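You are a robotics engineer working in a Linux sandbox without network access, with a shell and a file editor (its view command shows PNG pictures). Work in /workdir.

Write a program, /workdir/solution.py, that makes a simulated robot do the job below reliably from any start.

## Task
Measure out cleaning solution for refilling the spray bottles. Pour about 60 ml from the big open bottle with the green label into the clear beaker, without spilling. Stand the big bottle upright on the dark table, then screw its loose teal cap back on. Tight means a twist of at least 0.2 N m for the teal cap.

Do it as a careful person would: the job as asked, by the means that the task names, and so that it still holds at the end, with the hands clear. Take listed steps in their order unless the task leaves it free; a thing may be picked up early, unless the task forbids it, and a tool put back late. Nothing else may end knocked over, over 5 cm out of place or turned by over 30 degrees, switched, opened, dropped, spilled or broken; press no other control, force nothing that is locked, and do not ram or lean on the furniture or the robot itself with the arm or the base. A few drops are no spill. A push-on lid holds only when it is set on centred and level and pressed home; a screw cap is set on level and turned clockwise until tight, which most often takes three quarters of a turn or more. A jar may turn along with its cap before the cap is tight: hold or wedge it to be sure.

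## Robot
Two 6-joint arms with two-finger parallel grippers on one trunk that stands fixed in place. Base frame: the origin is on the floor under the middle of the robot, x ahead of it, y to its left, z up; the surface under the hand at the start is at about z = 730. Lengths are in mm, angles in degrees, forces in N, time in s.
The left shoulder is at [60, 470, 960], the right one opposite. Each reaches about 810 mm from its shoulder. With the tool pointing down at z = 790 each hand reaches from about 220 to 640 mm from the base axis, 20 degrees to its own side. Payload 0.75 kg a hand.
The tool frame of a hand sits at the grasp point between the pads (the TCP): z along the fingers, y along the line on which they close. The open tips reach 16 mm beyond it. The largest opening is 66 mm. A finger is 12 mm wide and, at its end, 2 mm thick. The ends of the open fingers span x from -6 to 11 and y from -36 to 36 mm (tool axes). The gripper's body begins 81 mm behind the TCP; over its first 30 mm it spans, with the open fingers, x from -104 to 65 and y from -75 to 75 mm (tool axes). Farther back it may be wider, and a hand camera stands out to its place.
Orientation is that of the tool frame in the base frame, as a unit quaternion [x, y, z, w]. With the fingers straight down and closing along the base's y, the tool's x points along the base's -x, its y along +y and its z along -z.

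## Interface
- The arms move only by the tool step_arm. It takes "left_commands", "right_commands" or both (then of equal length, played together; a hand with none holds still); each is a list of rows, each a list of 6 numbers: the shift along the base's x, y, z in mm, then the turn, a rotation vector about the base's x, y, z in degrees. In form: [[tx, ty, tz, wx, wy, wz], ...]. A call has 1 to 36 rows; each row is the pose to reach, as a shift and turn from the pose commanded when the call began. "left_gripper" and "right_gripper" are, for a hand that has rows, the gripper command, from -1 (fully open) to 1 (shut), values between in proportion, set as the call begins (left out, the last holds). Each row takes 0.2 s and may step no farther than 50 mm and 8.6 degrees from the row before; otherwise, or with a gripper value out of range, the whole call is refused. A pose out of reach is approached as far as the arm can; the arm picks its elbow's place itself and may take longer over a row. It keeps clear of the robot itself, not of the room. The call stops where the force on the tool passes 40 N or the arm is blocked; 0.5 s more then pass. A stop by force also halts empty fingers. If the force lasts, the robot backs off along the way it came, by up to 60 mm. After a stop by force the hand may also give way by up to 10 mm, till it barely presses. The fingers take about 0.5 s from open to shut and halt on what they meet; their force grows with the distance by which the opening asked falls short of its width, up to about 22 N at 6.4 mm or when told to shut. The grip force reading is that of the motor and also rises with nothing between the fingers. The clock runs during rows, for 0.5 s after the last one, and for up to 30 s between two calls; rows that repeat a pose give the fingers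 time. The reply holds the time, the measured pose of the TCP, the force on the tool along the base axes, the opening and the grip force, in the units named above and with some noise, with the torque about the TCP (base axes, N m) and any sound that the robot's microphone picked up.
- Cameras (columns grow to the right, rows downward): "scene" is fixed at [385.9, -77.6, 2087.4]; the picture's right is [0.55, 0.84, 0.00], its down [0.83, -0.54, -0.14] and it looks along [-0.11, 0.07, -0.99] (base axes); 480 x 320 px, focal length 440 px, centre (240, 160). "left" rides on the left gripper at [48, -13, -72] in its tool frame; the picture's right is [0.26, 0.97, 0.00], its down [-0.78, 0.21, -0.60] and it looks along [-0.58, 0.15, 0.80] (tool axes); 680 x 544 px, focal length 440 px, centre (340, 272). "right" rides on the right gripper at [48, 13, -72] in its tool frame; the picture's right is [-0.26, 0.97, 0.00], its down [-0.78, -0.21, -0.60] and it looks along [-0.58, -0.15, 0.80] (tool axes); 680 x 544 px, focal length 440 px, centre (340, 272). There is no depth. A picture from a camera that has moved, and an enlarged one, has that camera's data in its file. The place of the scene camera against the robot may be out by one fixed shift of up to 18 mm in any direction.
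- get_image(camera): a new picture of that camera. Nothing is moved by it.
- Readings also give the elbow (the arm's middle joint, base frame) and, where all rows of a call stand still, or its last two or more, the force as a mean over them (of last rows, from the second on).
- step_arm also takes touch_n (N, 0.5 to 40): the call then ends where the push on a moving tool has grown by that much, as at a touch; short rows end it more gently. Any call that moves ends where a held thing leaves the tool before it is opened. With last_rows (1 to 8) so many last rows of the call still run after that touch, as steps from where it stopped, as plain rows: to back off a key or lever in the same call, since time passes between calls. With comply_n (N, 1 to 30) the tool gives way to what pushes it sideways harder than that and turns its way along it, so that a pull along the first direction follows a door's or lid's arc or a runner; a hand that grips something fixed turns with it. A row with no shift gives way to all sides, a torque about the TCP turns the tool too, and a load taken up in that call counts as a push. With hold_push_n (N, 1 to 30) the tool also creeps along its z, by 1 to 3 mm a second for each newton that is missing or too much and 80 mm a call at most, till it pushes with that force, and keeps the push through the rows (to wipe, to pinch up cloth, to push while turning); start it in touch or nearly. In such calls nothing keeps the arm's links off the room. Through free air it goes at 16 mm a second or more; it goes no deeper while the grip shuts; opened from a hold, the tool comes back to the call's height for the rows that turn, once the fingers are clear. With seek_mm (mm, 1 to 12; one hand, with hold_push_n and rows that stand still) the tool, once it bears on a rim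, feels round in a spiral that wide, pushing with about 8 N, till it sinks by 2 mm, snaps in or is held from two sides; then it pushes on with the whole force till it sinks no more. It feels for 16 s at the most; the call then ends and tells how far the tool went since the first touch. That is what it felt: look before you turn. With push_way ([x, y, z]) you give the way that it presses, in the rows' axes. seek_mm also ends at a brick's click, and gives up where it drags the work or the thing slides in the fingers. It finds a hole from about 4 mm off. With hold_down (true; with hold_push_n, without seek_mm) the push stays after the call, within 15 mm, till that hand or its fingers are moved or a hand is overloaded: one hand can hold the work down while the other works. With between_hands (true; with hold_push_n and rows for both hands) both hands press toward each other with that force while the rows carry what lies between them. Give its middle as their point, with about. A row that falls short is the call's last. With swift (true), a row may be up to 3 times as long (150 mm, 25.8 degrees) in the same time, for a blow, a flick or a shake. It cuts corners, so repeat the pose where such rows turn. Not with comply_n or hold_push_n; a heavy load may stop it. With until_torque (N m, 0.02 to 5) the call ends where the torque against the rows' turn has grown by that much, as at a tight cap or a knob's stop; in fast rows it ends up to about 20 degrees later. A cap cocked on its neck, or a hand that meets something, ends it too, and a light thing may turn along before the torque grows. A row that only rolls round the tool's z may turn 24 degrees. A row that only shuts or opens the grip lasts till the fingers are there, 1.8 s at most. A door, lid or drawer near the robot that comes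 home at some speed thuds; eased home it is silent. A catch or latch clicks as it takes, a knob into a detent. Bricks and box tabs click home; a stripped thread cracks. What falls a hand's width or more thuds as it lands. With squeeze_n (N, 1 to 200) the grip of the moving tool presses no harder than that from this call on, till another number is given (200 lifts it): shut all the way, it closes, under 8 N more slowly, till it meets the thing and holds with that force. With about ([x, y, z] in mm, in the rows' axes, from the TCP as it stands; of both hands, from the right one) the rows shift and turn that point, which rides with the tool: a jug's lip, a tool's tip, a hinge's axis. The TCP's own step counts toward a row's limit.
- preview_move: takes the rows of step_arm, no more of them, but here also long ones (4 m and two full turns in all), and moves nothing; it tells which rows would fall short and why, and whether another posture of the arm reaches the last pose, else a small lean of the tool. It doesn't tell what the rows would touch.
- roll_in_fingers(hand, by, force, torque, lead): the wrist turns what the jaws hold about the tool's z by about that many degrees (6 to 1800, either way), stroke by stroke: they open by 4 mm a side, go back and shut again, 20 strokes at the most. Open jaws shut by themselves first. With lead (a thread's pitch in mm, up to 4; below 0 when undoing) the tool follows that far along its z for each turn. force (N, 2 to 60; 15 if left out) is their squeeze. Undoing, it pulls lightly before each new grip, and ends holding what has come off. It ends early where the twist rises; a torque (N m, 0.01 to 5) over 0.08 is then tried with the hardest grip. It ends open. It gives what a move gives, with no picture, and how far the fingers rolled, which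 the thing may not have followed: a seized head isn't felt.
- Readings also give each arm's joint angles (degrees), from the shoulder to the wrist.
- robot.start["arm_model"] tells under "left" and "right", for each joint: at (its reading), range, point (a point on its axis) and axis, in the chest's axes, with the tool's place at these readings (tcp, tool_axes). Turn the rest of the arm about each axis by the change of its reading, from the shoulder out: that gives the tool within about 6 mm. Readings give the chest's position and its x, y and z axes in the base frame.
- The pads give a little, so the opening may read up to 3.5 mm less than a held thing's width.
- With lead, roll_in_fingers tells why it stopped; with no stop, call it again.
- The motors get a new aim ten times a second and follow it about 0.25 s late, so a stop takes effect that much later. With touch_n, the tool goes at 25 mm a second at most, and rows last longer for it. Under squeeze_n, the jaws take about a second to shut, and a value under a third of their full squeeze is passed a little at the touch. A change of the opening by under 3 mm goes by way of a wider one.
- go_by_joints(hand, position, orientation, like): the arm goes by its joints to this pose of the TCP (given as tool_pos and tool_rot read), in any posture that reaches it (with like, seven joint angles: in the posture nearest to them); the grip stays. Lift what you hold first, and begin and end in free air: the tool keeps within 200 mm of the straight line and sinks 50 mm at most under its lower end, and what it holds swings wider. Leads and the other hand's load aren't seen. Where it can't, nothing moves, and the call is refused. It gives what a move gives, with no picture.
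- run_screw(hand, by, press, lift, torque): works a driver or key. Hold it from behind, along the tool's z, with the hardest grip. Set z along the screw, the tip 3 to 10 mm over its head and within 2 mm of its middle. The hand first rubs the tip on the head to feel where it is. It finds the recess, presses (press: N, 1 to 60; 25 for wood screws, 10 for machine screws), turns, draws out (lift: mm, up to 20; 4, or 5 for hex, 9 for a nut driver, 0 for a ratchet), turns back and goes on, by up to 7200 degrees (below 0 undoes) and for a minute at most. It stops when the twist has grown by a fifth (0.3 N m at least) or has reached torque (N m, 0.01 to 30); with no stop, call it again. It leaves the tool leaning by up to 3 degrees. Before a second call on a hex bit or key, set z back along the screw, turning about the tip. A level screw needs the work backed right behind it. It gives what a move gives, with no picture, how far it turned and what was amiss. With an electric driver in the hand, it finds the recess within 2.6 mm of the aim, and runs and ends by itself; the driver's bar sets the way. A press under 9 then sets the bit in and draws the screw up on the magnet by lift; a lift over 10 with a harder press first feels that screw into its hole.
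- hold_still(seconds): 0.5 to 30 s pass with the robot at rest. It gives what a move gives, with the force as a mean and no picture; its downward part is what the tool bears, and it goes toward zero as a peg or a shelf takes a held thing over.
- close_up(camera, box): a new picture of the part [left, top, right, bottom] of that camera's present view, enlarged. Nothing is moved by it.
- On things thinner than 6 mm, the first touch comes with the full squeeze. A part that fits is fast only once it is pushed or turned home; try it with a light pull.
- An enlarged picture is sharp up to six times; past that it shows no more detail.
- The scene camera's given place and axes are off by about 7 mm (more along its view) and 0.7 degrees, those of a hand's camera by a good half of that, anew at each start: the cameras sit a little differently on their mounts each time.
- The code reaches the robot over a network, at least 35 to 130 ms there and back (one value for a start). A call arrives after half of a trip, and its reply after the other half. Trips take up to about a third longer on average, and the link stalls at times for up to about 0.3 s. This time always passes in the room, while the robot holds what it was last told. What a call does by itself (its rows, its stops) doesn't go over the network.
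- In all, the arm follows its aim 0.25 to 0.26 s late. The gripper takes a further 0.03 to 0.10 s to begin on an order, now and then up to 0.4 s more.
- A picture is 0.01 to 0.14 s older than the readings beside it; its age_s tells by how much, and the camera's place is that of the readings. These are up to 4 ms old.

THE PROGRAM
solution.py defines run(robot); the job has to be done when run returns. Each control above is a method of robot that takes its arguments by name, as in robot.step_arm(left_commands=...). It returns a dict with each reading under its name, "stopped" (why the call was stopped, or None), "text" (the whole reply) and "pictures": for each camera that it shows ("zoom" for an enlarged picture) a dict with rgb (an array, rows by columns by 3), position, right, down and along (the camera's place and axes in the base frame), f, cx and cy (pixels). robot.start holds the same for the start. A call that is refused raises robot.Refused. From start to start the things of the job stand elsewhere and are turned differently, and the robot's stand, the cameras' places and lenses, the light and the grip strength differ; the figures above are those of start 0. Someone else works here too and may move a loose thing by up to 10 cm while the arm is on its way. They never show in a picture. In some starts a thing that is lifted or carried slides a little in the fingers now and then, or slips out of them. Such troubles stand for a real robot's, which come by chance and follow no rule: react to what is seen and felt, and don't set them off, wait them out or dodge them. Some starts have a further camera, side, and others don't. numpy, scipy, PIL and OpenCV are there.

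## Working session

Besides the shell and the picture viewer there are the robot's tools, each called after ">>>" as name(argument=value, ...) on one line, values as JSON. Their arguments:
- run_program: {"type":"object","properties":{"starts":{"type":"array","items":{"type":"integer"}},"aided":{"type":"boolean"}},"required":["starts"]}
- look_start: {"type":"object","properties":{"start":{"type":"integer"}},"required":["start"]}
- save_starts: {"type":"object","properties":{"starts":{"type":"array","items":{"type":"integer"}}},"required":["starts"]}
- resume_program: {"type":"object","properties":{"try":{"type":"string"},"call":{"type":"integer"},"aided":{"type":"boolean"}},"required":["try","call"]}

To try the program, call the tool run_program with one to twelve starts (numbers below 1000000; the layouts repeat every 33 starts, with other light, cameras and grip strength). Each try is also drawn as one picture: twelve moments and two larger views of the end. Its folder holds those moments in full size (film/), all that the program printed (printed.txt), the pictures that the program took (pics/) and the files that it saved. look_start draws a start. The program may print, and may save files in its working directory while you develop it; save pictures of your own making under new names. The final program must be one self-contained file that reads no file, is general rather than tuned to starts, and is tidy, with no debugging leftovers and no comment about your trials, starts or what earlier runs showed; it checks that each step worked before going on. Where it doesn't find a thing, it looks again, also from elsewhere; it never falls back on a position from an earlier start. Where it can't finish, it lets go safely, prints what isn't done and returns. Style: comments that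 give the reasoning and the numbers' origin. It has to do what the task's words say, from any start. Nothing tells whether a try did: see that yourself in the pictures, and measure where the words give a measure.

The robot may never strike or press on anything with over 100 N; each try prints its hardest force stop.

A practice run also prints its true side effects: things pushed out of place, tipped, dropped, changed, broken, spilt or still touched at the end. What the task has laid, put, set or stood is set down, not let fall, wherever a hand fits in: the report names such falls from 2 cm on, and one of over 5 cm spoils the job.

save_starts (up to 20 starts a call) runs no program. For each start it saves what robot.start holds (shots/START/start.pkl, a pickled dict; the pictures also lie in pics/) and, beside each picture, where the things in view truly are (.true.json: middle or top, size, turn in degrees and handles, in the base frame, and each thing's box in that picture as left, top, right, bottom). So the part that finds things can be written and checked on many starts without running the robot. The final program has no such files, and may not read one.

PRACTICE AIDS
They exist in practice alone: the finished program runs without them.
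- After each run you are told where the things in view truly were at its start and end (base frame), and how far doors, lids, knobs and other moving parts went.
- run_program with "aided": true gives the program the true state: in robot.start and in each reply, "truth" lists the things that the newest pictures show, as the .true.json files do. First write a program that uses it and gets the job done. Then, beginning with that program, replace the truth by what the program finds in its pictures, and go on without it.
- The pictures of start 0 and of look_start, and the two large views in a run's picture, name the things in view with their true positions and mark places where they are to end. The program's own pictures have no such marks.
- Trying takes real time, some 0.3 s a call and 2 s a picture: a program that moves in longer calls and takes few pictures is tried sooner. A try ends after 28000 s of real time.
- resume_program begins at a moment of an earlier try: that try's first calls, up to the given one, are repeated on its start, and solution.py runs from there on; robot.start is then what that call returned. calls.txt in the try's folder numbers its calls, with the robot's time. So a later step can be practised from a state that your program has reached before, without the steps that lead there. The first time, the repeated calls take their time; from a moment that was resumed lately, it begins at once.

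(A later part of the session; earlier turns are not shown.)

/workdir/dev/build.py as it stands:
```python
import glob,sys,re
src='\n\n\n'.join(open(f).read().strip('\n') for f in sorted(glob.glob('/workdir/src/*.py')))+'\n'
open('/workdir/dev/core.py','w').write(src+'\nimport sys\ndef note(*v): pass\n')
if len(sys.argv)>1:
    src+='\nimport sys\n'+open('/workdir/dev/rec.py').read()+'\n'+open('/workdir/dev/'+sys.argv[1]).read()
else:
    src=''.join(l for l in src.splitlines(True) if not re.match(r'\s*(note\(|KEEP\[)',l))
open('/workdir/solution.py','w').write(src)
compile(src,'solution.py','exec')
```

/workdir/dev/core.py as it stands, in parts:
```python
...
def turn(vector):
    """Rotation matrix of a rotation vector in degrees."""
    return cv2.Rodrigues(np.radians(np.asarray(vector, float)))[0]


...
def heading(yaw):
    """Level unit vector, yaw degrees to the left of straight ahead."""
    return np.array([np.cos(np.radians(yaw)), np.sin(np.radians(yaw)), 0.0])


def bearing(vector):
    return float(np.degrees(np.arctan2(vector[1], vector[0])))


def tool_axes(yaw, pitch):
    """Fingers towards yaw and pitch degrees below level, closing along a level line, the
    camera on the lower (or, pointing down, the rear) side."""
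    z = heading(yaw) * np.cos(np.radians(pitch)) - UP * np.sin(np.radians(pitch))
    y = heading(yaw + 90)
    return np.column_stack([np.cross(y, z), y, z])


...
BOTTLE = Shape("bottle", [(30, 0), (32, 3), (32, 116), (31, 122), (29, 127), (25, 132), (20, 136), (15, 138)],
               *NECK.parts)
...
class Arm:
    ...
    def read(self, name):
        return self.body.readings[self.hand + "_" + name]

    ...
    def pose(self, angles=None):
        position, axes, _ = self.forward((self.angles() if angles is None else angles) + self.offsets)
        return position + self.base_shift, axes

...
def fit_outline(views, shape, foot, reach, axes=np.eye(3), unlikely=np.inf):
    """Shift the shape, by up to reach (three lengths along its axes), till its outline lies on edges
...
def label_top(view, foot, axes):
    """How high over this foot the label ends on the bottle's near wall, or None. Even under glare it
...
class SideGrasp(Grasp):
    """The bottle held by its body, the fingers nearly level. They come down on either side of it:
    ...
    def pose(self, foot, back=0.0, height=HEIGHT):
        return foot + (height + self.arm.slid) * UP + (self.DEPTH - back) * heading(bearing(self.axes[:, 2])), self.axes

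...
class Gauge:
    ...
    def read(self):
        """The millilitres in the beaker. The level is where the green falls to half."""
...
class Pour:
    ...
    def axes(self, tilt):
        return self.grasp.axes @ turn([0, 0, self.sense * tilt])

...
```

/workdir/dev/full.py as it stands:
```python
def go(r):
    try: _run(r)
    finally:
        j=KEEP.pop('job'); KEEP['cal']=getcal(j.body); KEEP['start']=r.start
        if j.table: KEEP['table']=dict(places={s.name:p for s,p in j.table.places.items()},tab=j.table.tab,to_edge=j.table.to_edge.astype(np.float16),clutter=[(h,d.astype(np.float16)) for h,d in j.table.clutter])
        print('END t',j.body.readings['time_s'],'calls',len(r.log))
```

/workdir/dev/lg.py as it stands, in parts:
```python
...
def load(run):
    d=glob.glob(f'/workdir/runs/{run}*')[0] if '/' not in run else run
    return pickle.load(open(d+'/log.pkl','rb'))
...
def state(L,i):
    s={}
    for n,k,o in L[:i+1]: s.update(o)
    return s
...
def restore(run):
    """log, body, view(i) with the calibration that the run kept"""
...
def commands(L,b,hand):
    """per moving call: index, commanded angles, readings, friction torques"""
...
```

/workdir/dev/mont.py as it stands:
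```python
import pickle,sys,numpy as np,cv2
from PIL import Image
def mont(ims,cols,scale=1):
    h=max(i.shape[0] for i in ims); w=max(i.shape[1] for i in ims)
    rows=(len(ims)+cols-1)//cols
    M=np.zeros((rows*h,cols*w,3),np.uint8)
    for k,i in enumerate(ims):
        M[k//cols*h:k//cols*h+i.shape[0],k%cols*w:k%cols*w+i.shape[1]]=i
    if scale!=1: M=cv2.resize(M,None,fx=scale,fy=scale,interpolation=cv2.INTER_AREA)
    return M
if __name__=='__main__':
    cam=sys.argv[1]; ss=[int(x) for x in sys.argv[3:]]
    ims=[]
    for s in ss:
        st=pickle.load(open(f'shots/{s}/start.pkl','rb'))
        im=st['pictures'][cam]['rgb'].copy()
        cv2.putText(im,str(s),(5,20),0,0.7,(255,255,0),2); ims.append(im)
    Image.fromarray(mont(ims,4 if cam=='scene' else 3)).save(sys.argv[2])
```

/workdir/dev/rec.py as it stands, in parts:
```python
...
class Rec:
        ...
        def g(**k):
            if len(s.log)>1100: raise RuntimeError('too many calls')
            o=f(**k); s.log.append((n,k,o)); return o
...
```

```bash
cd /workdir; python3 dev/sm.py 048; grep -v "^seen\|^flow\|^pour [0-9]" runs/048_start500/notes.txt | head -150 | cut -c1-150
```

```text
500 | FAILURE inject beaker_gauge | POUR l1 r22.27 [330.-70. | FAILURE injected at 118 | locate beaker 119 [-10.11 -20.48  -4.23] 0.4 | mouth [1, 0, 0]0.37 | mouth [2, -1, 0]0.36 | mouth [-3, 3, 0]0.37 | ml 67.67 | locate beaker 199 [ -8.3  -11.56   0.  ] 0.09 | FAILURE 199 the beaker isn't where it was | put [ 2.84 -0.29 28.13] | locate bottle 222 [ 2.1  -7.41  0.  ] 0.8 | move cap right [-0.[350, -270] | CAP right -90.0 FREE | slid -0.26 | slid -3.09 | slid -5.85 | slid -7.11 | STOP right 519 [ 52.79  26.11   0.    87.18  -2.21  61.68 101.09] stopped in row 2 (right hand): the force on the tool passed its limit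 at 41 N (the r | slid 3.9 | slid 7.19 | FAILURE 625 the cap doesn't get tight | seat x1 held[-0.59, -0.15, -2.81, 0.82] turned 1430.0 tw [0.06, 0.04, 0.22, 0.2, 0.18] firm 26.0 | low {'bottle': 0.51, 'cap': 0.64, 'beaker': 0.09}
501 | FAILURE inject cap_take | POUR r-1 r14.61 [355.-95. | mouth [5, 1, -10]0.35 | mouth [2, 1, -6]0.36 | mouth [0, 0, 0]0.38 | mouth [0, 0, 0]0.35 | ml 58.15 | move cap right [-0.57[350, -220] | FAILURE injected at 196 | locate cap 199 [-11.56 -11.56   0.  ] 0.0 | FAILURE 199 the cap isn't where it was | move cap right [-0.51[350, -220] | move cap right [[400, -245] | CAP right 60.0 held | slid 5.04 | seat x1 held[-1.33, -0.44, 2.52, 0.74] turned 455.0 tw [0.25, 0.34, 0.42, 0.41, 0.61] firm 2.0 | low {'bottle': 0.35, 'cap': 0.0, 'beaker': 0.66}
502 | FAILURE inject cap_slip | POUR l1 r24.66 [280.-20. | mouth [2, -1, -1]0.5 | mouth [0, 0, 0]0.51 | mouth [0, 0, 0]0.48 | ml 59.51 | CAP right 90.0 held | FAILURE injected at 253 | FAILURE 254 the cap has slipped out of the right hand | CAP right 90.0 held | slid 2.85 | seat x1 held[0.3, -0.44, -1.48, 0.76] turned 450.0 tw [0.05, 0.22, 0.26, 0.34, 0.45] firm 2.0 | low {'bottle': 0.44, 'cap': 0.72, 'beaker': 0.62}
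503 | FAILURE inject bottle_take | move bottle SideGrasp right[255, -20] | FAILURE injected at 71 | FAILURE 73 the bottle isn't where it was | move bottle SideGrasp right[255, -20] | POUR l1 r23.1 [255.-20. | mouth [0, 0, -9]0.43 | mouth [0, 0, 0]0.42 | mouth [0, 0, 0]0.4 | ml 58.15 | put [ 0.03 -0.78 16.51] | move cap right [[350, -270] | CAP right -105.0 held | slid 0.42 | seat x1 held[0.74, 0.0, -4.3, 0.78] turned 450.0 tw [0.02, 0.27, 0.22, 0.33, 0.39] firm 2.0 | low {'bottle': 0.16, 'cap': 0.41, 'beaker': 0.63}
504 | FAILURE inject bottle_hold | POUR r-1 r22.01 [330.-70. | mouth [3, 1, 3]0.45 | mouth [0, 0, 0]0.45 | mouth [0, 0, 0]0.46 | ml 60.19 | put [ 1.51 -0.11  5.22] | CAP right -75.0 held | FAILURE injected at 209 | FAILURE 211 the bottle isn't where it was | CAP right -255.0 held | slid 0.57 | jump go_by_joints was refused: it found no way there; nothing moved | seat x1 held[0.59, -0.15, -2.37, 0.78] turned 445.0 tw [0.02, 0.02, 0.05, 0.31, 0.42] firm 2.0 | low {'bottle': 0.03, 'cap': 0.61, 'beaker': 0.66}
505 | FAILURE inject beaker_carry | POUR r-1 r16.79 [280.-145. | FAILURE injected at 89 | FAILURE 92 the beaker isn't where it was | POUR r-1 r16.11 [280.-170. | mouth [2, 2, -2]0.4 | mouth [0, 0, 0]0.4 | mouth [1, 0, 1]0.38 | ml 62.23 | move bottle SideGrasp right[280, -170] | move bottle SideGrasp right[280, -170] | move bottle SideGrasp right[280, -170] | move bottle SideGrasp right[280, -170] | FAILURE 451 there is no room to cap the bottle | move bottle SideGrasp right[280, -145] | move cap right [[350, -270] | CAP right -120.0 held | slid -0.15 | seat x1 held[0.15, -0.3, -3.26, 0.8] turned 445.0 tw [0.03, -0.0, 0.28, 0.22, 0.43] firm 2.0 | low {'bottle': 0.42, 'cap': 0.37, 'beaker': 0.02}
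FAILURE inject beaker_gauge
locate bottle 68 [-0.93  0.93  0.  ] 0.8
locate cap 69 [0.74 1.48 0.  ] 0.74
locate beaker 70 [ 0.   -0.56  0.  ] 0.71
places [451.57 -51.07 730.  ] [ 393.24 -278.52  730.  ] [487.   106.44 730.  ] tab 87.45
pour left 1 22.27 spot [330. -70. 730.]
locate bottle 73 [ 0.   -0.15  0.  ] 0.8
locate cap 74 [0. 0. 0.] 0.73
locate beaker 75 [-0.15  0.    0.  ] 0.7
locate bottle 77 [ 0.28  0.09 -0.28] 0.63
locate cap 78 [0. 0. 0.] 0.73
locate beaker 79 [0. 0. 0.] 0.7
locate bottle 81 [ 3.11 -2.56  1.78] 0.55
locate cap 82 [0. 0. 0.] 0.73
locate beaker 83 [0. 0. 0.] 0.7
locate bottle 85 [-2.44  2.44 -0.89] 0.51
over [1.   1.   0.15]
down [0.33 0.91 0.68]
close bottle 58.9
slide 89 0.5 66.5
locate cap 90 [0. 0. 0.] 0.73
locate beaker 91 [ 0.   -0.15  0.  ] 0.68
slide 94 0.5 66.5
slide 96 0.5 66.5
slide 98 0.5 66.5
slide 100 0.5 66.5
locate cap 101 [0. 0. 0.] 0.73
locate beaker 102 [0.3 0.  0. ] 0.7
slide 104 0.5 66.5
slide 106 0.5 66.5
slide 108 0.5 66.5
locate cap 109 [0. 0. 0.] 0.73
locate beaker 110 [-0.15  0.3   0.  ] 0.67
slide 112 0.5 66.5
locate beaker 116 [-0.15  0.    0.  ] 0.68
FAILURE injected at 118
locate beaker 119 [-10.11 -20.48  -4.23] 0.4
locate beaker 120 [-1.83 -3.17  0.67] 0.47
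mouth 124 [ 1.17 -0.4  -0.31] 0.37
aim [ 9.5  26.42  3.28]
mouth 129 [ 1.58 -1.23  0.3 ] 0.36
aim [-1.38 -1.58 -2.6 ]
mouth 132 [-2.62  2.77  0.03] 0.37
aim [ 0.88  1.01 -6.39]
locate beaker 134 [-3.5  -3.    0.83] 0.48
locate beaker 136 [ 1.17 -1.4   0.  ] 0.49
locate beaker 138 [ 1.4  -0.93  0.  ] 0.48
locate beaker 140 [ 1.17 -1.4   0.  ] 0.48
locate beaker 142 [ 1.17 -1.4   0.  ] 0.49
locate beaker 144 [ 1.17 -1.4   0.  ] 0.48
locate beaker 146 [ 1.17 -1.4   0.  ] 0.48
locate beaker 148 [ 1.17 -1.4   0.  ] 0.48
locate beaker 187 [-0.5  -4.    0.17] 0.61
rest 67.67
slide 197 0.5 66.5
locate cap 198 [0. 0. 0.] 0.73
locate beaker 199 [ -8.3  -11.56   0.  ] 0.09
FAILURE 199 the beaker isn't where it was
slide 201 0.5 66.5
locate cap 202 [0. 0. 0.] 0.73
slide 204 0.5 66.5
slide 206 0.5 66.5
slide 208 0.5 66.5
slide 210 0.5 66.5
locate cap 211 [0. 0. 0.] 0.73
slide 213 0.5 66.5
put [ 2.84 -0.29 28.13]
locate bottle 222 [ 2.1  -7.41  0.  ] 0.8
locate bottle 290 [-4.26  0.37  0.  ] 0.8
locate cap 291 [0.74 1.48 0.  ] 0.74
locate beaker 292 [0.74 0.37 0.  ] 0.69
places [ 353.74 -108.63  730.  ] [ 393.24 -278.52  730.  ] [295.74 -69.63 730.  ] tab 88.14
move cap right [-0. -0. -1.] [ 350. -270.  730.]
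locate bottle 295 [0.   0.15 0.  ] 0.79
locate beaker 297 [0.15 0.   0.  ] 0.69
locate cap 299 [ 0.   -0.67  0.  ] 0.69
locate cap 301 [-0.09  0.    0.  ] 0.76
locate cap 303 [-0.17  0.    0.  ] 0.64
down [-0.08  0.05 -0.71]
close cap 24.4
locate bottle 307 [-0.15  0.    0.  ] 0.79
locate beaker 308 [0. 0. 0.] 0.7
locate bottle 310 [0. 0. 0.] 0.79
locate beaker 311 [0. 0. 0.] 0.69
put [ 2.07  0.03 -1.35]
locate cap 328 [1.73 1.85 0.  ] 0.72
cap right -90.0 FREE
locate bottle 331 [0.15 0.   0.  ] 0.79
locate beaker 333 [0. 0. 0.] 0.7
locate cap 335 [-0.22 -0.44  0.  ] 0.7
locate cap 337 [-0.09 -0.46  0.  ] 0.72
locate cap 339 [ 0.17 -0.17  0.  ] 0.67
down [-1.29  0.92  1.11]
close cap 24.5
locate bottle 352 [ 0.67 -0.33 -0.5 ] 0.73
held 353 [-0.59 -0.15 -2.81] 0.82
over neck 0 [-0.18 -0.2  -4.07]
pressed [ 1.28  0.81 -8.1 ] at [ 0.58 -0.04] aim [0. 0.]
turn 15.0 0.02 [0.12 1.24 0.17] 24.5 2
turn 30.0 0.03 [-0.08  1.17  0.07] 24.5 2
turn 45.0 0.1 [ 0.22  1.46 -0.12] 24.5 2
turn 60.0 0.0 [ 0.13  1.7  -0.24] 24.5 2
turn 75.0 0.05 [ 0.02  1.93 -0.21] 24.5 2
turn 90.0 0.09 [ 0.02  1.86 -0.3 ] 24.5 2
turn 105.0 -0.01 [ 0.44  1.79 -0.55] 24.5 2
turn 120.0 0.08 [ 0.32  1.68 -0.66] 24.5 2
turn 135.0 0.03 [ 0.13  1.32 -0.73] 24.5 2
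turn 150.0 0.06 [ 0.3   1.01 -0.91] 24.5 2
turn 165.0 0.01 [ 0.5   0.98 -1.06] 24.5 2
turn 180.0 0.09 [ 0.6   1.07 -1.15] 24.5 2
turn 195.0 0.04 [ 1.67  0.44 -1.48] 24.5 2
turn 210.0 0.01 [ 1.76  0.16 -1.6 ] 24.5 2
turn 225.0 0.02 [ 1.76  0.16 -1.78] 24.5 2
turn 240.0 0.02 [ 1.35 -0.22 -1.77] 24.5 2
turn 255.0 0.09 [ 1.58  0.08 -1.99] 24.5 2
turn 270.0 0.12 [ 1.48  0.2  -2.07] 24.5 2
turn 275.0 -0.01 [ 1.51  0.58 -2.37] 24.5 2
turn 290.0 0.01 [ 0.82  0.5  -2.27] 24.5 2
turn 305.0 0.06 [ 0.59  0.31 -2.34] 24.5 2
turn 320.0 0.15 [ 0.61  0.4  -2.54] 24.5 2
turn 325.0 0.11 [ 0.43  0.42 -2.56] 24.5 2
turn 330.0 0.08 [ 0.41  0.31 -2.64] 24.5 2
slid -0.26
close cap 24.4
turn 345.0 0.06 [-1.61  0.41 -3.89] 24.4 2
turn 360.0 0.01 [-1.6   0.54 -3.97] 24.4 2
turn 375.0 0.08 [-1.6   0.45 -3.87] 24.4 2
turn 390.0 0.09 [-1.4   0.52 -3.88] 24.4 2
turn 405.0 0.03 [-1.21  0.41 -3.98] 24.4 2
turn 420.0 0.02 [-1.18  0.44 -4.11] 24.4 2
turn 435.0 0.02 [-0.47  0.93 -4.47] 24.4 2
turn 450.0 0.11 [-0.54  0.95 -4.69] 24.4 2
turn 455.0 0.07 [-0.46  1.06 -4.69] 24.4 2
turn 470.0 0.05 [-0.36  1.05 -4.78] 24.4 2
turn 485.0 0.13 [-0.17  1.04 -4.87] 24.4 2
turn 490.0 0.13 [-0.08  1.04 -4.97] 24.4 2
turn 495.0 -0.02 [ 0.06  1.19 -5.03] 24.4 2
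turn 510.0 -0.0 [ 0.25  1.55 -4.94] 24.4 2
slid -3.09
close cap 24.4
turn 525.0 0.14 [-1.29  1.24 -6.87] 24.4 2
turn 530.0 0.06 [-1.28  1.25 -6.86] 24.4 2
turn 545.0 0.09 [-1.69  1.36 -6.93] 24.4 2
turn 560.0 0.08 [-1.6   1.26 -6.93] 24.4 2
turn 575.0 0.12 [-0.3   1.22 -7.41] 24.4 2
turn 580.0 0.1 [-0.04  0.78 -7.2 ] 24.4 2
turn 585.0 0.14 [-0.07  0.3  -7.27] 24.4 2
turn 590.0 0.14 [ 0.26  0.73 -7.28] 24.4 2
turn 595.0 0.09 [ 0.92  0.19 -7.28] 24.4 2
turn 610.0 0.12 [ 0.91  0.39 -7.28] 24.4 2
```

View /workdir/runs/048_start500/film.png

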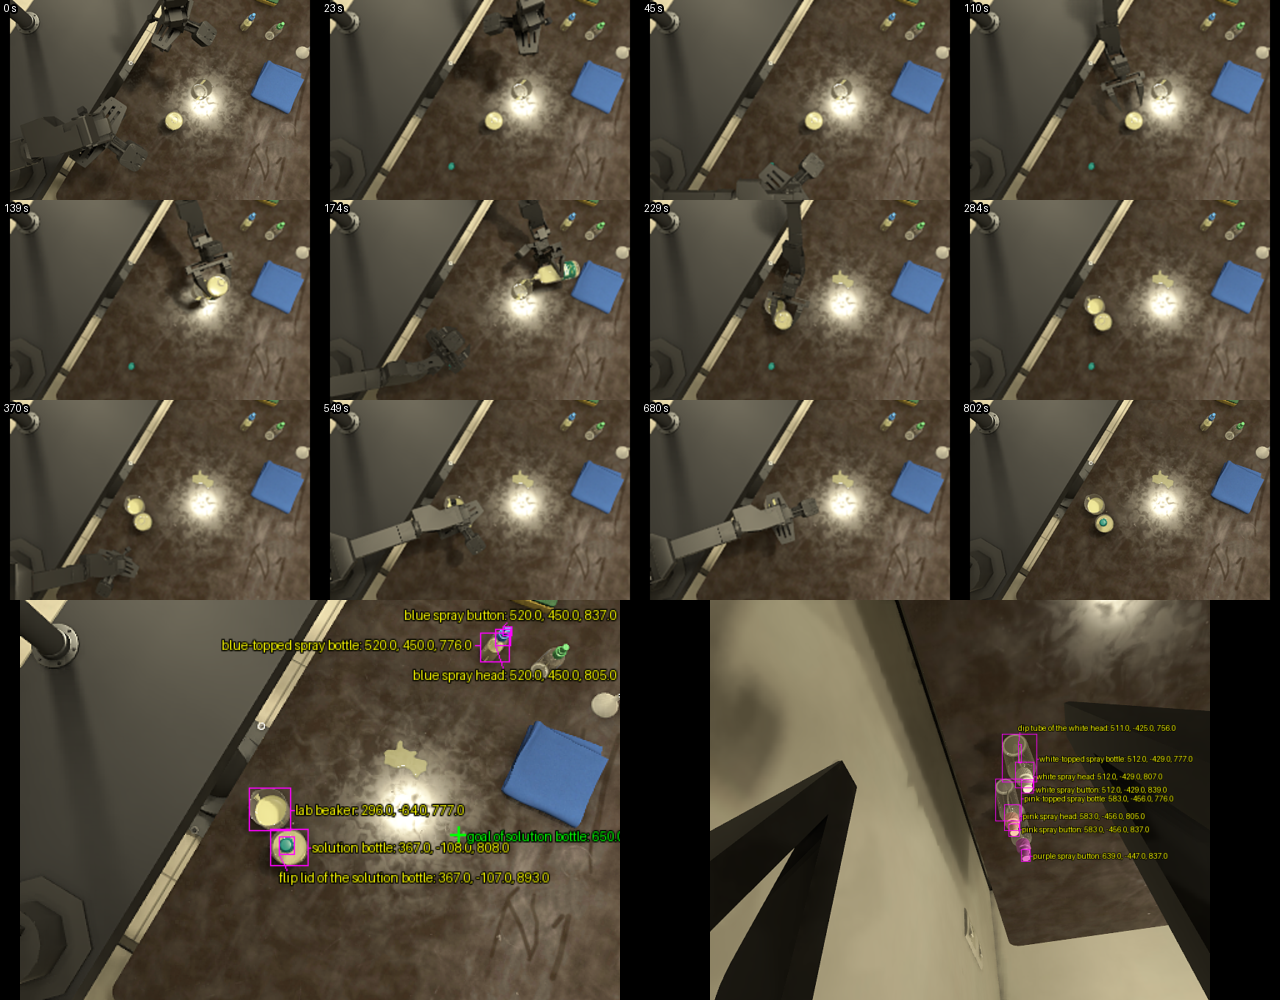

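```bash
cd /workdir; cat > dev/gstat.py <<'EOF'
import glob,re,numpy as np
nums=lambda l:[float(x) for x in re.findall(r'-?\d+\.?\d*',l)]
for d in sorted(glob.glob('runs/0[34]*')):
    if d[5:8]<'037': continue
    try: N=[l for l in open(d+'/notes.txt').read().splitlines()]
    except: continue
    for i,l in enumerate(N):
        if l.startswith('mouth') and N[i-1].startswith('locate beaker') and N[i-2].startswith('locate beaker'):
            a,b=nums(N[i-2]),nums(N[i-1]); later=[]
            for m in N[i:]:
                if m.startswith('slide') : break
                if m.startswith('locate beaker'): later.append(nums(m))
            later=np.array(later).reshape(-1,5)
            seen=[m for m in N[:i] if m.startswith('seen beaker')][-1:]
            print(d[5:],np.round(a[1:4],1),a[4],np.round(b[1:4],1),b[4],'later min',later[:,4].min(initial=9),'max shift',np.abs(later[:,1:4]).max(initial=0),seen)
EOF
python3 dev/gstat.py
```

```text
037_start169 [-0.1 -1.2  1.7] 0.78 [-0.5 -0.7 -0.8] 0.76 later min 0.75 max shift 0.67 ['seen beaker 0.9']
037_start172 [-0.3 -2.1  1.3] 0.71 [ 0.  -0.2  0. ] 0.72 later min 0.67 max shift 0.67 ['seen beaker 0.85']
037_start173 [-1.3 -3.3  1.9] 0.75 [ 0.   0.2 -0.2] 0.76 later min 0.71 max shift 0.67 ['seen beaker 0.88']
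037_start174 [-2.5  4.4  2.3] 0.75 [0. 0. 0.] 0.74 later min 0.72 max shift 0.33 ['seen beaker 0.59']
037_start175 [0.9 2.1 0.5] 0.77 [ 0.  -0.2 -0.2] 0.76 later min 0.73 max shift 0.17 ['seen beaker 0.43']
037_start176 [-2.8 -0.4  1.4] 0.78 [0. 0. 0.] 0.77 later min 0.72 max shift 0.67 ['seen beaker 0.91']
038_start198 [ 0.1 -0.9  1.1] 0.77 [ 0.   0.3 -0.3] 0.77 later min 0.72 max shift 0.33 ['seen beaker 0.88']
038_start199 [ 0.4 -0.2  0.8] 0.75 [ 0.   0.2 -0.2] 0.74 later min 0.73 max shift 0.17 ['seen beaker 0.9']
038_start200 [ 0.4 -1.2 -0.1] 0.74 [ 0.   0.2 -0.2] 0.73 later min 0.69 max shift 0.33 ['seen beaker 0.82']
038_start208 [0.6 2.4 0.4] 0.78 [ 0.  -0.2 -0.2] 0.78 later min 0.73 max shift 1.0 ['seen beaker 0.41']
038_start210 [-1.3  3.2 -1. ] 0.75 [ 0.2 -0.2 -0.2] 0.76 later min 0.72 max shift 0.33 ['seen beaker 0.55']
038_start211 [-0.9 -2.4  0.8] 0.78 [0. 0. 0.] 0.77 later min 0.71 max shift 0.5 ['seen beaker 0.92']
039_start212 [-0.6 -3.1 -0.8] 0.75 [ 0.   0.2 -0.2] 0.77 later min 0.72 max shift 0.7 ['seen beaker 0.92']
039_start213 [-1.4 -1.2 -0.4] 0.77 [ 0.  -0.2 -0.2] 0.77 later min 0.72 max shift 0.33 ['seen beaker 0.8']
039_start214 [-1.9  0.1  0.4] 0.69 [-0.2 -0.2  0. ] 0.68 later min 0.63 max shift 0.5 ['seen beaker 0.9']
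039_start215 [-0.6 -0.5  1.2] 0.78 [0.  0.3 0. ] 0.79 later min 0.64 max shift 0.74 ['seen beaker 0.89']
039_start215 [-1.  -2.   1.4] 0.78 [ 0.   0.2 -0.2] 0.77 later min 0.7 max shift 0.67 ['seen beaker 0.67']
039_start216 [-1.9  4.5  2.5] 0.7 [-0.2  0.3  0. ] 0.69 later min 0.71 max shift 0.5 ['seen beaker 0.82']
039_start241 [0.1 1.6 1.3] 0.8 [ 0.  -0.3 -0.2] 0.8 later min 0.75 max shift 0.5 ['seen beaker 0.95']
040_start217 [0.7 0.3 0.5] 0.72 [ 0.2 -0.2 -0.2] 0.71 later min 0.73 max shift 0.7 ['seen beaker 0.77']
040_start218 [-0.9  1.6  0.2] 0.68 [-0.2  0.2  0. ] 0.68 later min 0.66 max shift 0.33 ['seen beaker 0.47']
040_start219 [0.3 2.2 1.8] 0.76 [ 0.  -0.3 -0.2] 0.74 later min 0.68 max shift 0.5 ['seen beaker 0.77']
040_start220 [-2.2 -2.1  0.9] 0.78 [ 0.2  0.3 -0.2] 0.78 later min 0.74 max shift 0.47 ['seen beaker 0.95']
040_start221 [-0.3 -2.2  0.7] 0.76 [ 0.   0.2 -0.2] 0.76 later min 0.73 max shift 0.47 ['seen beaker 0.92']
040_start222 [-1.   0.   2.2] 0.7 [ 0.  -0.2 -0.2] 0.69 later min 0.69 max shift 0.33 ['seen beaker 0.58']
040_start223 [-1.   0.   1.1] 0.76 [-0.2 -0.3  0. ] 0.74 later min 0.65 max shift 0.33 ['seen beaker 0.92']
041_start224 [-0.4  2.8  0.4] 0.73 [ 0.2 -0.2 -0.2] 0.72 later min 0.71 max shift 0.7 ['seen beaker 0.56']
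041_start225 [-0.1  3.5  0.6] 0.81 [ 0.  -0.3 -0.2] 0.79 later min 0.73 max shift 0.33 ['seen beaker 0.92']
041_start226 [-0.1  2.   2.2] 0.73 [ 0.  -0.3 -0.2] 0.72 later min 0.65 max shift 0.47 ['seen beaker 0.63']
041_start227 [-1.1 -1.6  0.8] 0.66 [-0.2  0.3 -0.2] 0.67 later min 0.67 max shift 0.23 ['seen beaker 0.97']
041_start228 [-4.  -2.8  4.3] 0.64 [ 0.2  0.2 -0.2] 0.65 later min 0.66 max shift 0.47 ['seen beaker 0.86']
041_start229 [-0.2  0.9  2.3] 0.72 [0.  0.2 0. ] 0.71 later min 0.7 max shift 0.33 ['seen beaker 0.47']
047_start230 [-1.3 -4.6  0.5] 0.79 [ 0.2  0.2 -0.2] 0.8 later min 0.69 max shift 0.47 ['seen beaker 0.18 78.94']
047_start464 [-0.4  1.6 -0.9] 0.78 [-0.2  0.2  0. ] 0.78 later min 0.72 max shift 0.23 ['seen beaker 0.9 79.55']
047_start76 [0.4 1.7 0.9] 0.78 [ 0.  -0.2 -0.2] 0.78 later min 0.71 max shift 0.47 ['seen beaker 0.98 58.65']
048_start500 [-10.1 -20.5  -4.2] 0.4 [-1.8 -3.2  0.7] 0.47 later min 0.48 max shift 4.0 ['seen beaker 0.96 75.56']
048_start501 [-0.3  3.2  1.6] 0.68 [0.  0.3 0. ] 0.67 later min 0.66 max shift 0.5 ['seen beaker 0.68 107.22']
048_start502 [-0.4 -1.5  1.3] 0.77 [ 0.3  0.2 -0.3] 0.76 later min 0.7 max shift 0.67 ['seen beaker 0.93 123.87']
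048_start503 [ 0.4 -2.3  0.7] 0.74 [ 0.   0.2 -0.2] 0.74 later min 0.67 max shift 0.33 ['seen beaker 0.96 183.55']
048_start504 [-1.9  5.   0.9] 0.77 [-0.2  0.5 -0.7] 0.76 later min 0.71 max shift 0.5 ['seen beaker 0.61 137.06']
048_start505 [0.1 1.4 0.7] 0.8 [0.  0.3 0. ] 0.79 later min 0.74 max shift 0.93 ['seen beaker 0.58 75.72']
```

```bash
cd /workdir; cat dev/t76.py; cat dev/lg.py; grep -n "^put\|^places\|^move\|FAILURE\|^cap \|^pour [lr]" runs/048_start505/notes.txt; grep -n -B8 -A3 "^put \[ 0.03" runs/048_start503/notes.txt; grep -h "^put" runs/0[34]*/notes.txt | sed 's/[][]/ /g' | awk '{printf "%d ", $4}'
```

```text
import sys; sys.path.insert(0,'dev')
R=sys.argv[1:]; sys.argv=['x','0']
import lg,low,re
from syn import *
def first(run):
    L,b,view=lg.restore(run); _,tiles,shots=low.offline(L); shots=[(b.arms[a.hand],q,p) for a,q,p in shots]
    core.Table.check=lambda *a:None; core.Table.find_tab=lambda *a:None
    T=Table(b,Survey([b.scene_view(t) for t in tiles]+[shot_view(*s) for s in shots]))
    l=[l for l in open(glob.glob(f'runs/{run}*')[0]+'/notes.txt') if l.startswith('places')][0]
    T.places=dict(zip((BOTTLE,CAP,BEAKER),[np.array(x.split(),float) for x in re.findall(r'\[([^]]*)\]',l)])); T.tab=float(l.split()[-1])
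    return T
if __name__=='__main__':
    T=first(R[0]); im=np.zeros(PLAN_SHAPE+(3,),np.uint8); im[T.to_edge>0]=60; im[T.clutter[1][1]==0]=(255,0,0); im[T.clutter[0][1]==0]=(0,0,255)
    for s,p in T.places.items(): im[near(p,s.radius)]=(0,255,0)
    cv2.imwrite('/tmp/a.png',im)
    sys.argv=['x','0','v']; report(R[0],T)
import pickle,sys,numpy as np,cv2,glob
from PIL import Image
from mont import mont
np.set_printoptions(suppress=True,linewidth=200,precision=2)
def load(run):
    d=glob.glob(f'/workdir/runs/{run}*')[0] if '/' not in run else run
    return pickle.load(open(d+'/log.pkl','rb'))
def pics(L): return [(i,k.get('camera'),n,list(o['pictures'].values())[0]) for i,(n,k,o) in enumerate(L) if n in('get_image','close_up')]
def state(L,i):
    s={}
    for n,k,o in L[:i+1]: s.update(o)
    return s
def sheet(ims,cols,scale=1,out='/tmp/a.png'):
    o=[]
    for t,im in ims:
        im=np.ascontiguousarray(im).copy(); cv2.putText(im,str(t),(5,22),0,0.7,(255,255,0),2); o.append(im)
    Image.fromarray(mont(o,cols,scale)).save(out)
if __name__=='__main__':
    L=load(sys.argv[1]); P=pics(L)
    if len(sys.argv)==2: print(' '.join(f"{i}{c[0]}{'z' if n=='close_up' else ''}" for i,c,n,p in P))
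    else:
        D={i:p for i,c,n,p in P}
        sheet([(i,D[int(i)]['rgb']) for i in sys.argv[4:]],int(sys.argv[2]),float(sys.argv[3]))
def restore(run):
    """log, body, view(i) with the calibration that the run kept"""
    import core
    d=glob.glob(f'/workdir/runs/{run}*')[0]; L=load(d); K=pickle.load(open(d+'/keep.pkl','rb'))
    class R: start=K.get('start',L[0][2])
    b=core.Body(R)
    b.scene.position,b.scene.axes,A=K['cal']
    for a,x in zip(b.arms.values(),A):
        a.offsets,a.camera_place,a.camera_axes=x[:3]
        if len(x)>3: a.base_shift=x[3]
    def view(i):
        b.readings=state(L,i); n,k,o=L[i]; p=list(o['pictures'].values())[0]
        if k['camera']=='scene': return b.scene_view(p)
        a=b.arms[k['camera']]; v=a.view(p); v.hidden=core.finger_mask(a,p,a.read('width')); return v
    return L,b,view
def rings(v,c,prof,col=(255,0,0),im=None,n=48,A=None):
    im=np.ascontiguousarray(v.rgb).copy() if im is None else im
    a=np.linspace(0,2*np.pi,n,endpoint=False)
    for r,z in prof:
        for p in v.project(np.array([c[0],c[1],730+z])+r*np.stack([np.cos(a),np.sin(a),0*a],1)):
            if np.abs(p).max()<5000: cv2.circle(im,tuple(int(x) for x in np.round(p*8)),6,col,-1,cv2.LINE_AA,3)
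    return im
def crop(im,u,h,s=1):
    u=np.int32(u); im=np.pad(im,((h,h),(h,h),(0,0))); u=np.clip(u,0,[im.shape[1]-2*h,im.shape[0]-2*h])
    return cv2.resize(im[u[1]:u[1]+2*h,u[0]:u[0]+2*h],None,fx=s,fy=s,interpolation=cv2.INTER_CUBIC)
def draw(v,shape,foot,axes=np.eye(3),im=None,col=(255,0,0)):
    im=np.ascontiguousarray(v.rgb).copy() if im is None else im
    for p in v.project(shape.outline(v,foot,axes,60)[0]):
        if np.abs(p).max()<5000: cv2.circle(im,tuple(int(x) for x in np.round(p*8)),7,col,-1,cv2.LINE_AA,3)
    return im
def commands(L,b,hand):
    """per moving call: index, commanded angles, readings, friction torques"""
    import core
    from scipy.spatial.transform import Rotation
    a=b.arms[hand]; cmd=None; out=[]; st={}
    for i,(n,k,o) in enumerate(L):
        st.update(o); b.readings=st
        if n=='go_by_joints' and k['hand']==hand: cmd=np.array(k['like'])
        elif n=='step_arm' and hand+'_commands' in k and cmd is not None and not o['stopped']:
            for row in k[hand+'_commands'][:1]: p,A,_=a.forward(cmd)
            for row in k[hand+'_commands']: cmd=a.inverse(p+row[:3],core.turn(row[3:])@A,cmd)
        else: continue
        q=a.angles(); J=a.forward(q)[2]
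        tau=np.degrees(J[:3]).T@np.array(a.read('wrist_force'))/1000+J[3:].T@np.array(a.read('torque'))
        out.append((i,cmd.copy(),q,tau,st['time_s']))
    return out
1:FAILURE inject beaker_carry
8:places [ 297.46 -118.04  730.  ] [ 356.48 -200.69  730.  ] [337.57  31.81 730.  ] tab -85.36
9:pour right -1 16.79 spot [ 280. -145.  730.]
30:FAILURE injected at 89
35:FAILURE 92 the beaker isn't where it was
42:places [ 298.2  -117.48  730.  ] [ 356.48 -200.69  730.  ] [337.39  32.   730.  ] tab -85.26
43:pour right -1 16.11 spot [ 280. -170.  730.]
123:put [0.17 1.27 1.51]
126:move bottle SideGrasp right [ 280. -170.  730.]
152:put [-0.13  0.28  2.92]
155:move bottle SideGrasp right [ 280. -170.  730.]
185:put [1.27 1.65 3.63]
188:move bottle SideGrasp right [ 280. -170.  730.]
218:put [-0.14  0.82  1.64]
221:move bottle SideGrasp right [ 280. -170.  730.]
247:put [0.67 0.76 2.72]
250:FAILURE 451 there is no room to cap the bottle
257:places [ 279.65 -170.15  730.  ] [ 356.5  -200.69  730.  ] [337.94  32.57 730.  ] tab -84.23
258:move bottle SideGrasp right [ 280. -145.  730.]
288:put [0.86 0.7  3.43]
291:move cap right [ 0.    0.41 -0.91] [ 350. -270.  730.]
315:put [ 1.82  1.3  -0.11]
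318:cap right -120.0 held
157-slide 324 5.0 62.0
158-slide 326 -1.5 68.5
159-seen cap 1.0 133.3
160-locate cap 327 [0.   0.15 0.  ] 0.51
161-seen beaker 1.0 182.96
162-locate beaker 328 [-0.3  0.   0. ] 0.67
163-slide 330 -3.5 70.5
164-slide 332 -1.5 68.5
165:put [ 0.03 -0.78 16.51]
166-seen bottle 1.0 92.76
167-locate bottle 343 [ 1.23 -0.99  0.  ] 0.85
168-move cap right [ 0.    0.21 -0.98] [ 350. -270.  730.]
9 0 0 12 6 -2 -2 0 6 1 2 -1 3 -1 1 2 -2 7 0 0 -1 2 -1 2 0 0 3 6 0 -1 8 15 16 7 0 9 11 3 0 -1 0 2 3 0 1 0 0 -2 2 3 0 4 0 0 0 0 1 4 8 4 1 -1 -2 3 0 4 2 1 0 1 1 0 1 0 0 0 0 -3 5 -1 2 -2 0 -1 2 0 28 -1 0 -1 -1 0 2 16 -1 5 1 2 3 1 2 3 0 
```

```bash
cd /workdir; cat > dev/put.py <<'EOF'
import sys; sys.path.insert(0,'dev')
import lg,core,numpy as np
L,b,view=lg.restore(sys.argv[1]); hand=sys.argv[2]; a=b.arms[hand]; i0,i1=map(int,sys.argv[3:5])
for i,cmd,q,tau,t in lg.commands(L,b,hand):
    if i0<=i<=i1:
        b.readings=lg.state(L,i); p,A=a.pose(); pc,Ac=a.pose(cmd)
        print(i,round(t,1),'p',p.round(1),'cmd-p',(pc-p).round(1),'pitch',round(np.degrees(np.arcsin(-A[2,2])),1),'lead',(cmd-q)[[0,1,3,4,5]].round(2),'F',a.read('wrist_force'),a.read('width'),'q',q[[1,3,5]].round(0))
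EOF
python3 dev/put.py 048_start503 left 322 342; python3 dev/lg.py 048_start503 | tr ' ' '\n' | awk '$1+0>318 && $1+0<350' | tr '\n' ' '; grep -l "^put.* 1[0-9]\.[0-9 ]*\]" runs/0[34]*/notes.txt
```

```text
323 352.1 p [336.5  19.7 958.3] cmd-p [ 1.7 -3.1 10.6] pitch 8.1 lead [ 0.12 -0.41 -0.75  0.57 -0.54] F [-10.7, 8.6, 2.9] 54.8 q [ 24. 115. -55.]
325 354.5 p [253.4 -27.1 958.9] cmd-p [-0.2 -4.2 10.6] pitch 7.8 lead [ 0.33 -0.5  -0.83  0.48 -0.18] F [-10.1, 11.0, 2.9] 54.8 q [ 27. 109. -59.]
329 356.7 p [252.9 -27.7 894.4] cmd-p [ 2.8 -4.  10.2] pitch 8.1 lead [ 0.04 -0.41 -0.83  0.56 -0.5 ] F [-8.9, 10.2, 4.7] 54.8 q [ 36. 109. -62.]
331 358.6 p [251.9 -28.7 830.2] cmd-p [ 4.  -3.9  9.5] pitch 7.9 lead [-0.02 -0.51 -0.63  0.62 -0.4 ] F [-8.0, 8.1, 6.9] 54.8 q [ 47. 105. -66.]
333 359.8 p [253.2 -28.8 828. ] cmd-p [ 1.3 -2.5  6.6] pitch 8.0 lead [ 0.08 -0.38 -0.29  0.42 -0.41] F [0.7, 3.0, 3.4] 54.8 q [ 47. 105. -66.]
334 360.8 p [252.3 -27.7 823.8] cmd-p [ 1.5 -3.   8.2] pitch 8.2 lead [ 0.07 -0.43 -0.36  0.5  -0.67] F [-2.4, 3.6, 5.2] 54.8 q [ 47. 105. -66.]
335 361.8 p [252.6 -28.4 822.5] cmd-p [ 2.7 -3.7  8.1] pitch 8.1 lead [ 0.04 -0.25 -0.63  0.61 -0.72] F [-7.6, 9.3, 8.5] 54.8 q [ 48. 105. -66.]
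336 362.8 p [253.  -28.8 822.8] cmd-p [ 4.1 -2.3  4.8] pitch 7.6 lead [-0.19 -0.04 -0.65  0.32 -0.38] F [-6.4, 7.4, 9.1] 54.8 q [ 48. 105. -66.]
337 363.8 p [252.7 -28.4 823. ] cmd-p [ 2.9 -0.7 -0.1] pitch 7.1 lead [-0.16  0.19 -0.33  0.24  0.04] F [-6.3, 5.7, 12.9] 54.8 q [ 48. 105. -67.]
338 364.8 p [252.9 -28.5 823.2] cmd-p [ 3.5 -5.1 17.9] pitch 7.0 lead [ 0.12 -1.71 -0.28  0.56 -0.18] F [-3.5, 3.4, -1.8] 54.8 q [ 48. 105. -67.]
339 366.4 p [253.5 -28.9 824. ] cmd-p [ 3.  -4.6 17.1] pitch 6.8 lead [ 0.11 -1.71 -0.24  0.32 -0.07] F [3.0, -2.8, -5.9] 66.0 q [ 48. 105. -67.]
340 369.0 p [254.4 -29.2 934.7] cmd-p [-0.3 -1.  22.2] pitch 6.2 lead [ 0.13 -2.55  0.03  0.05  0.2 ] F [7.9, -9.4, -9.6] 66.0 q [ 31. 109. -62.]
341 370.6 p [243.2  -1.  997. ] cmd-p [ 0.4  1.4 19.9] pitch 6.1 lead [-0.08 -2.33  0.04  0.4   0.09] F [10.9, -11.0, -7.9] 66.0 q [ 19. 115. -60.]
342 374.4 p [ 299.6  467.9 1098. ] cmd-p [-1.8  0.1  9.3] pitch 89.8 lead [-0.27 -1.31 -0.73  0.31  0.17] F [2.6, -2.4, -8.6] 66.0 q [-22. 106.  99.]
320l 322l 324l 326l 327sz 328sz 330l 332l 343sz 345sz 346sz 347sz 349r runs/031_start138/notes.txt
runs/037_start173/notes.txt
runs/037_start175/notes.txt
runs/048_start503/notes.txt
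```

```bash
cd /workdir; grep -n "^slide\|^close\|^down\|^over\|^put" runs/048_start503/notes.txt | cut -d: -f2 | tr '\n' '|'; python3 - <<'EOF'
import sys; sys.path.insert(0,'dev')
import lg
L=lg.load('048_start503'); last=None
for i,(n,k,o) in enumerate(L[:345]):
    w=o.get('left_width')
    if w is not None and (last is None or abs(w-last)>0.6): print(i,n,w,end=' | '); last=w
EOF
```

```text
over [0.53 0.04 0.17]|down [-0.66  0.26  0.33]|close bottle 58.5|slide 164 -4.0 71.0|slide 169 -4.0 71.0|slide 171 -4.0 71.0|slide 175 -0.5 67.5|slide 177 -1.0 68.0|slide 179 -1.0 68.0|slide 183 -1.0 68.0|put [0.63 1.29 2.83]|over [-0.33 -0.01 -0.32]|down [ 0.16 -0.81 -0.11]|close bottle 58.7|slide 215 0.0 67.0|slide 219 -0.5 67.5|slide 221 0.0 67.0|slide 223 1.0 66.0|slide 225 0.0 67.0|slide 229 0.0 67.0|slide 231 2.0 65.0|slide 233 2.0 65.0|slide 235 1.5 65.5|slide 239 4.0 63.0|slide 308 5.5 61.5|slide 312 5.0 62.0|slide 314 8.0 59.0|slide 316 8.0 59.0|slide 320 0.0 67.0|slide 322 4.0 63.0|slide 324 5.0 62.0|slide 326 -1.5 68.5|slide 330 -3.5 70.5|slide 332 -1.5 68.5|put [ 0.03 -0.78 16.51]|down [ 0.77 -0.16 -1.25]|close cap 24.5|put [ 0.74  1.53 -1.52]|over [ 1.02 -0.75 -0.32]|down [-0.38  0.02 -0.24]|close bottle 58.9|down [ 0.57  0.09 -1.03]|close cap 24.5|over neck 0 [ 0.15  0.51 -3.42]|close cap 23.6|0 start 66.1 | 214 step_arm 58.7 | 230 step_arm 57.9 | 238 step_arm 57.1 | 303 step_arm 56.1 | 313 step_arm 55.5 | 319 step_arm 54.8 | 339 step_arm 66.0 | 
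```

```bash
cd /workdir; python3 dev/lg.py 048_start503 3 0.6 215 239 312 320 326 332
```

```text
(no output)
```

View /tmp/a.png

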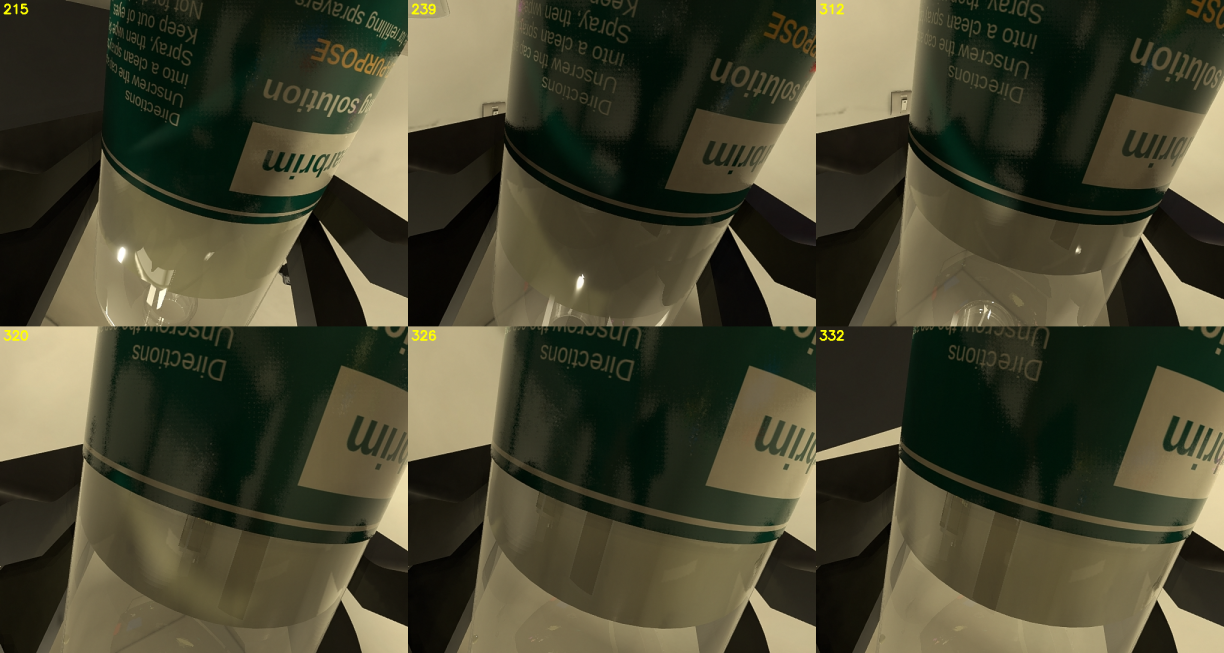

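```bash
cd /workdir; python3 dev/build.py full.py; cat > dev/sit.py <<'EOF'
import sys; sys.path.insert(0,'dev')
import lg,core,numpy as np
from core import *
L,b,view=lg.restore(sys.argv[1]); hand=sys.argv[2]; a=b.arms[hand]
for i in map(int,sys.argv[3:]):
    v=view(i); p,A=a.pose(); g=SideGrasp(a,BOTTLE,tool_axes(bearing(A[:,2]),8))
    frame=A@g.axes.T; foot=p-frame@g.pose(np.zeros(3))[0]; fw=frame@heading(bearing(g.axes[:,2])); best=[]
    for t in range(-15,16,3):
        F=turn(A[:,1]*t)@frame; mid=foot+78*frame[:,2]
        for d in (0,-15):
            f,s=fit_outline([v],BOTTLE,mid+d*fw-78*F[:,2],(10,10,0),F); best.append((s,t,f,F))
    s,t,f,F=max(best,key=lambda x:x[0]); top=label_top(v,f,F)
    print(i,'w',a.read('width'),'support',round(s,2),'tilt',t,'deeper at grip',round(-(f+78*F[:,2]-mid)@fw,1),'at foot',round(-(f-foot)@fw,1),'slid',top and 67-top,[round(max(x[0] for x in best if x[1]==t),2) for t in range(-15,16,3)])
EOF
python3 dev/sit.py 048_start503 left 215 233 239 312 316 320 326 332
```

```text
215 w 58.7 support 0.32 tilt 6 deeper at grip 17.1 at foot 25.3 slid 14.0 [np.float64(0.24), np.float64(0.2), np.float64(0.25), np.float64(0.28), np.float64(0.28), np.float64(0.21), np.float64(0.19), np.float64(0.32), np.float64(0.25), np.float64(0.15), np.float64(0.18)]
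233 w 57.9 support 0.44 tilt 0 deeper at grip 3.7 at foot 3.7 slid 2.0 [np.float64(0.4), np.float64(0.36), np.float64(0.3), np.float64(0.32), np.float64(0.43), np.float64(0.44), np.float64(0.24), np.float64(0.19), np.float64(0.21), np.float64(0.18), np.float64(0.15)]
239 w 57.1 support 0.43 tilt -3 deeper at grip 7.2 at foot 3.1 slid 3.5 [np.float64(0.35), np.float64(0.27), np.float64(0.34), np.float64(0.37), np.float64(0.43), np.float64(0.38), np.float64(0.23), np.float64(0.19), np.float64(0.18), np.float64(0.18), np.float64(0.21)]
312 w 56.1 support 0.44 tilt -3 deeper at grip 9.5 at foot 5.4 slid 5.5 [np.float64(0.36), np.float64(0.32), np.float64(0.41), np.float64(0.42), np.float64(0.44), np.float64(0.27), np.float64(0.37), np.float64(0.24), np.float64(0.34), np.float64(0.27), np.float64(0.2)]
316 w 55.5 support 0.52 tilt -6 deeper at grip 14.0 at foot 5.8 slid 6.0 [np.float64(0.41), np.float64(0.38), np.float64(0.45), np.float64(0.52), np.float64(0.35), np.float64(0.21), np.float64(0.16), np.float64(0.26), np.float64(0.18), np.float64(0.11), np.float64(0.14)]
320 w 54.8 support 0.43 tilt -9 deeper at grip 18.7 at foot 6.5 slid 9.5 [np.float64(0.38), np.float64(0.37), np.float64(0.43), np.float64(0.36), np.float64(0.35), np.float64(0.33), np.float64(0.25), np.float64(0.15), np.float64(0.14), np.float64(0.14), np.float64(0.16)]
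326 w 54.8 support 0.38 tilt -9 deeper at grip 18.8 at foot 6.6 slid 9.0 [np.float64(0.35), np.float64(0.36), np.float64(0.38), np.float64(0.28), np.float64(0.28), np.float64(0.25), np.float64(0.2), np.float64(0.19), np.float64(0.2), np.float64(0.17), np.float64(0.14)]
332 w 54.8 support 0.38 tilt -9 deeper at grip 18.8 at foot 6.6 slid 9.5 [np.float64(0.36), np.float64(0.35), np.float64(0.38), np.float64(0.32), np.float64(0.28), np.float64(0.2), np.float64(0.15), np.float64(0.16), np.float64(0.14), np.float64(0.15), np.float64(0.13)]
```

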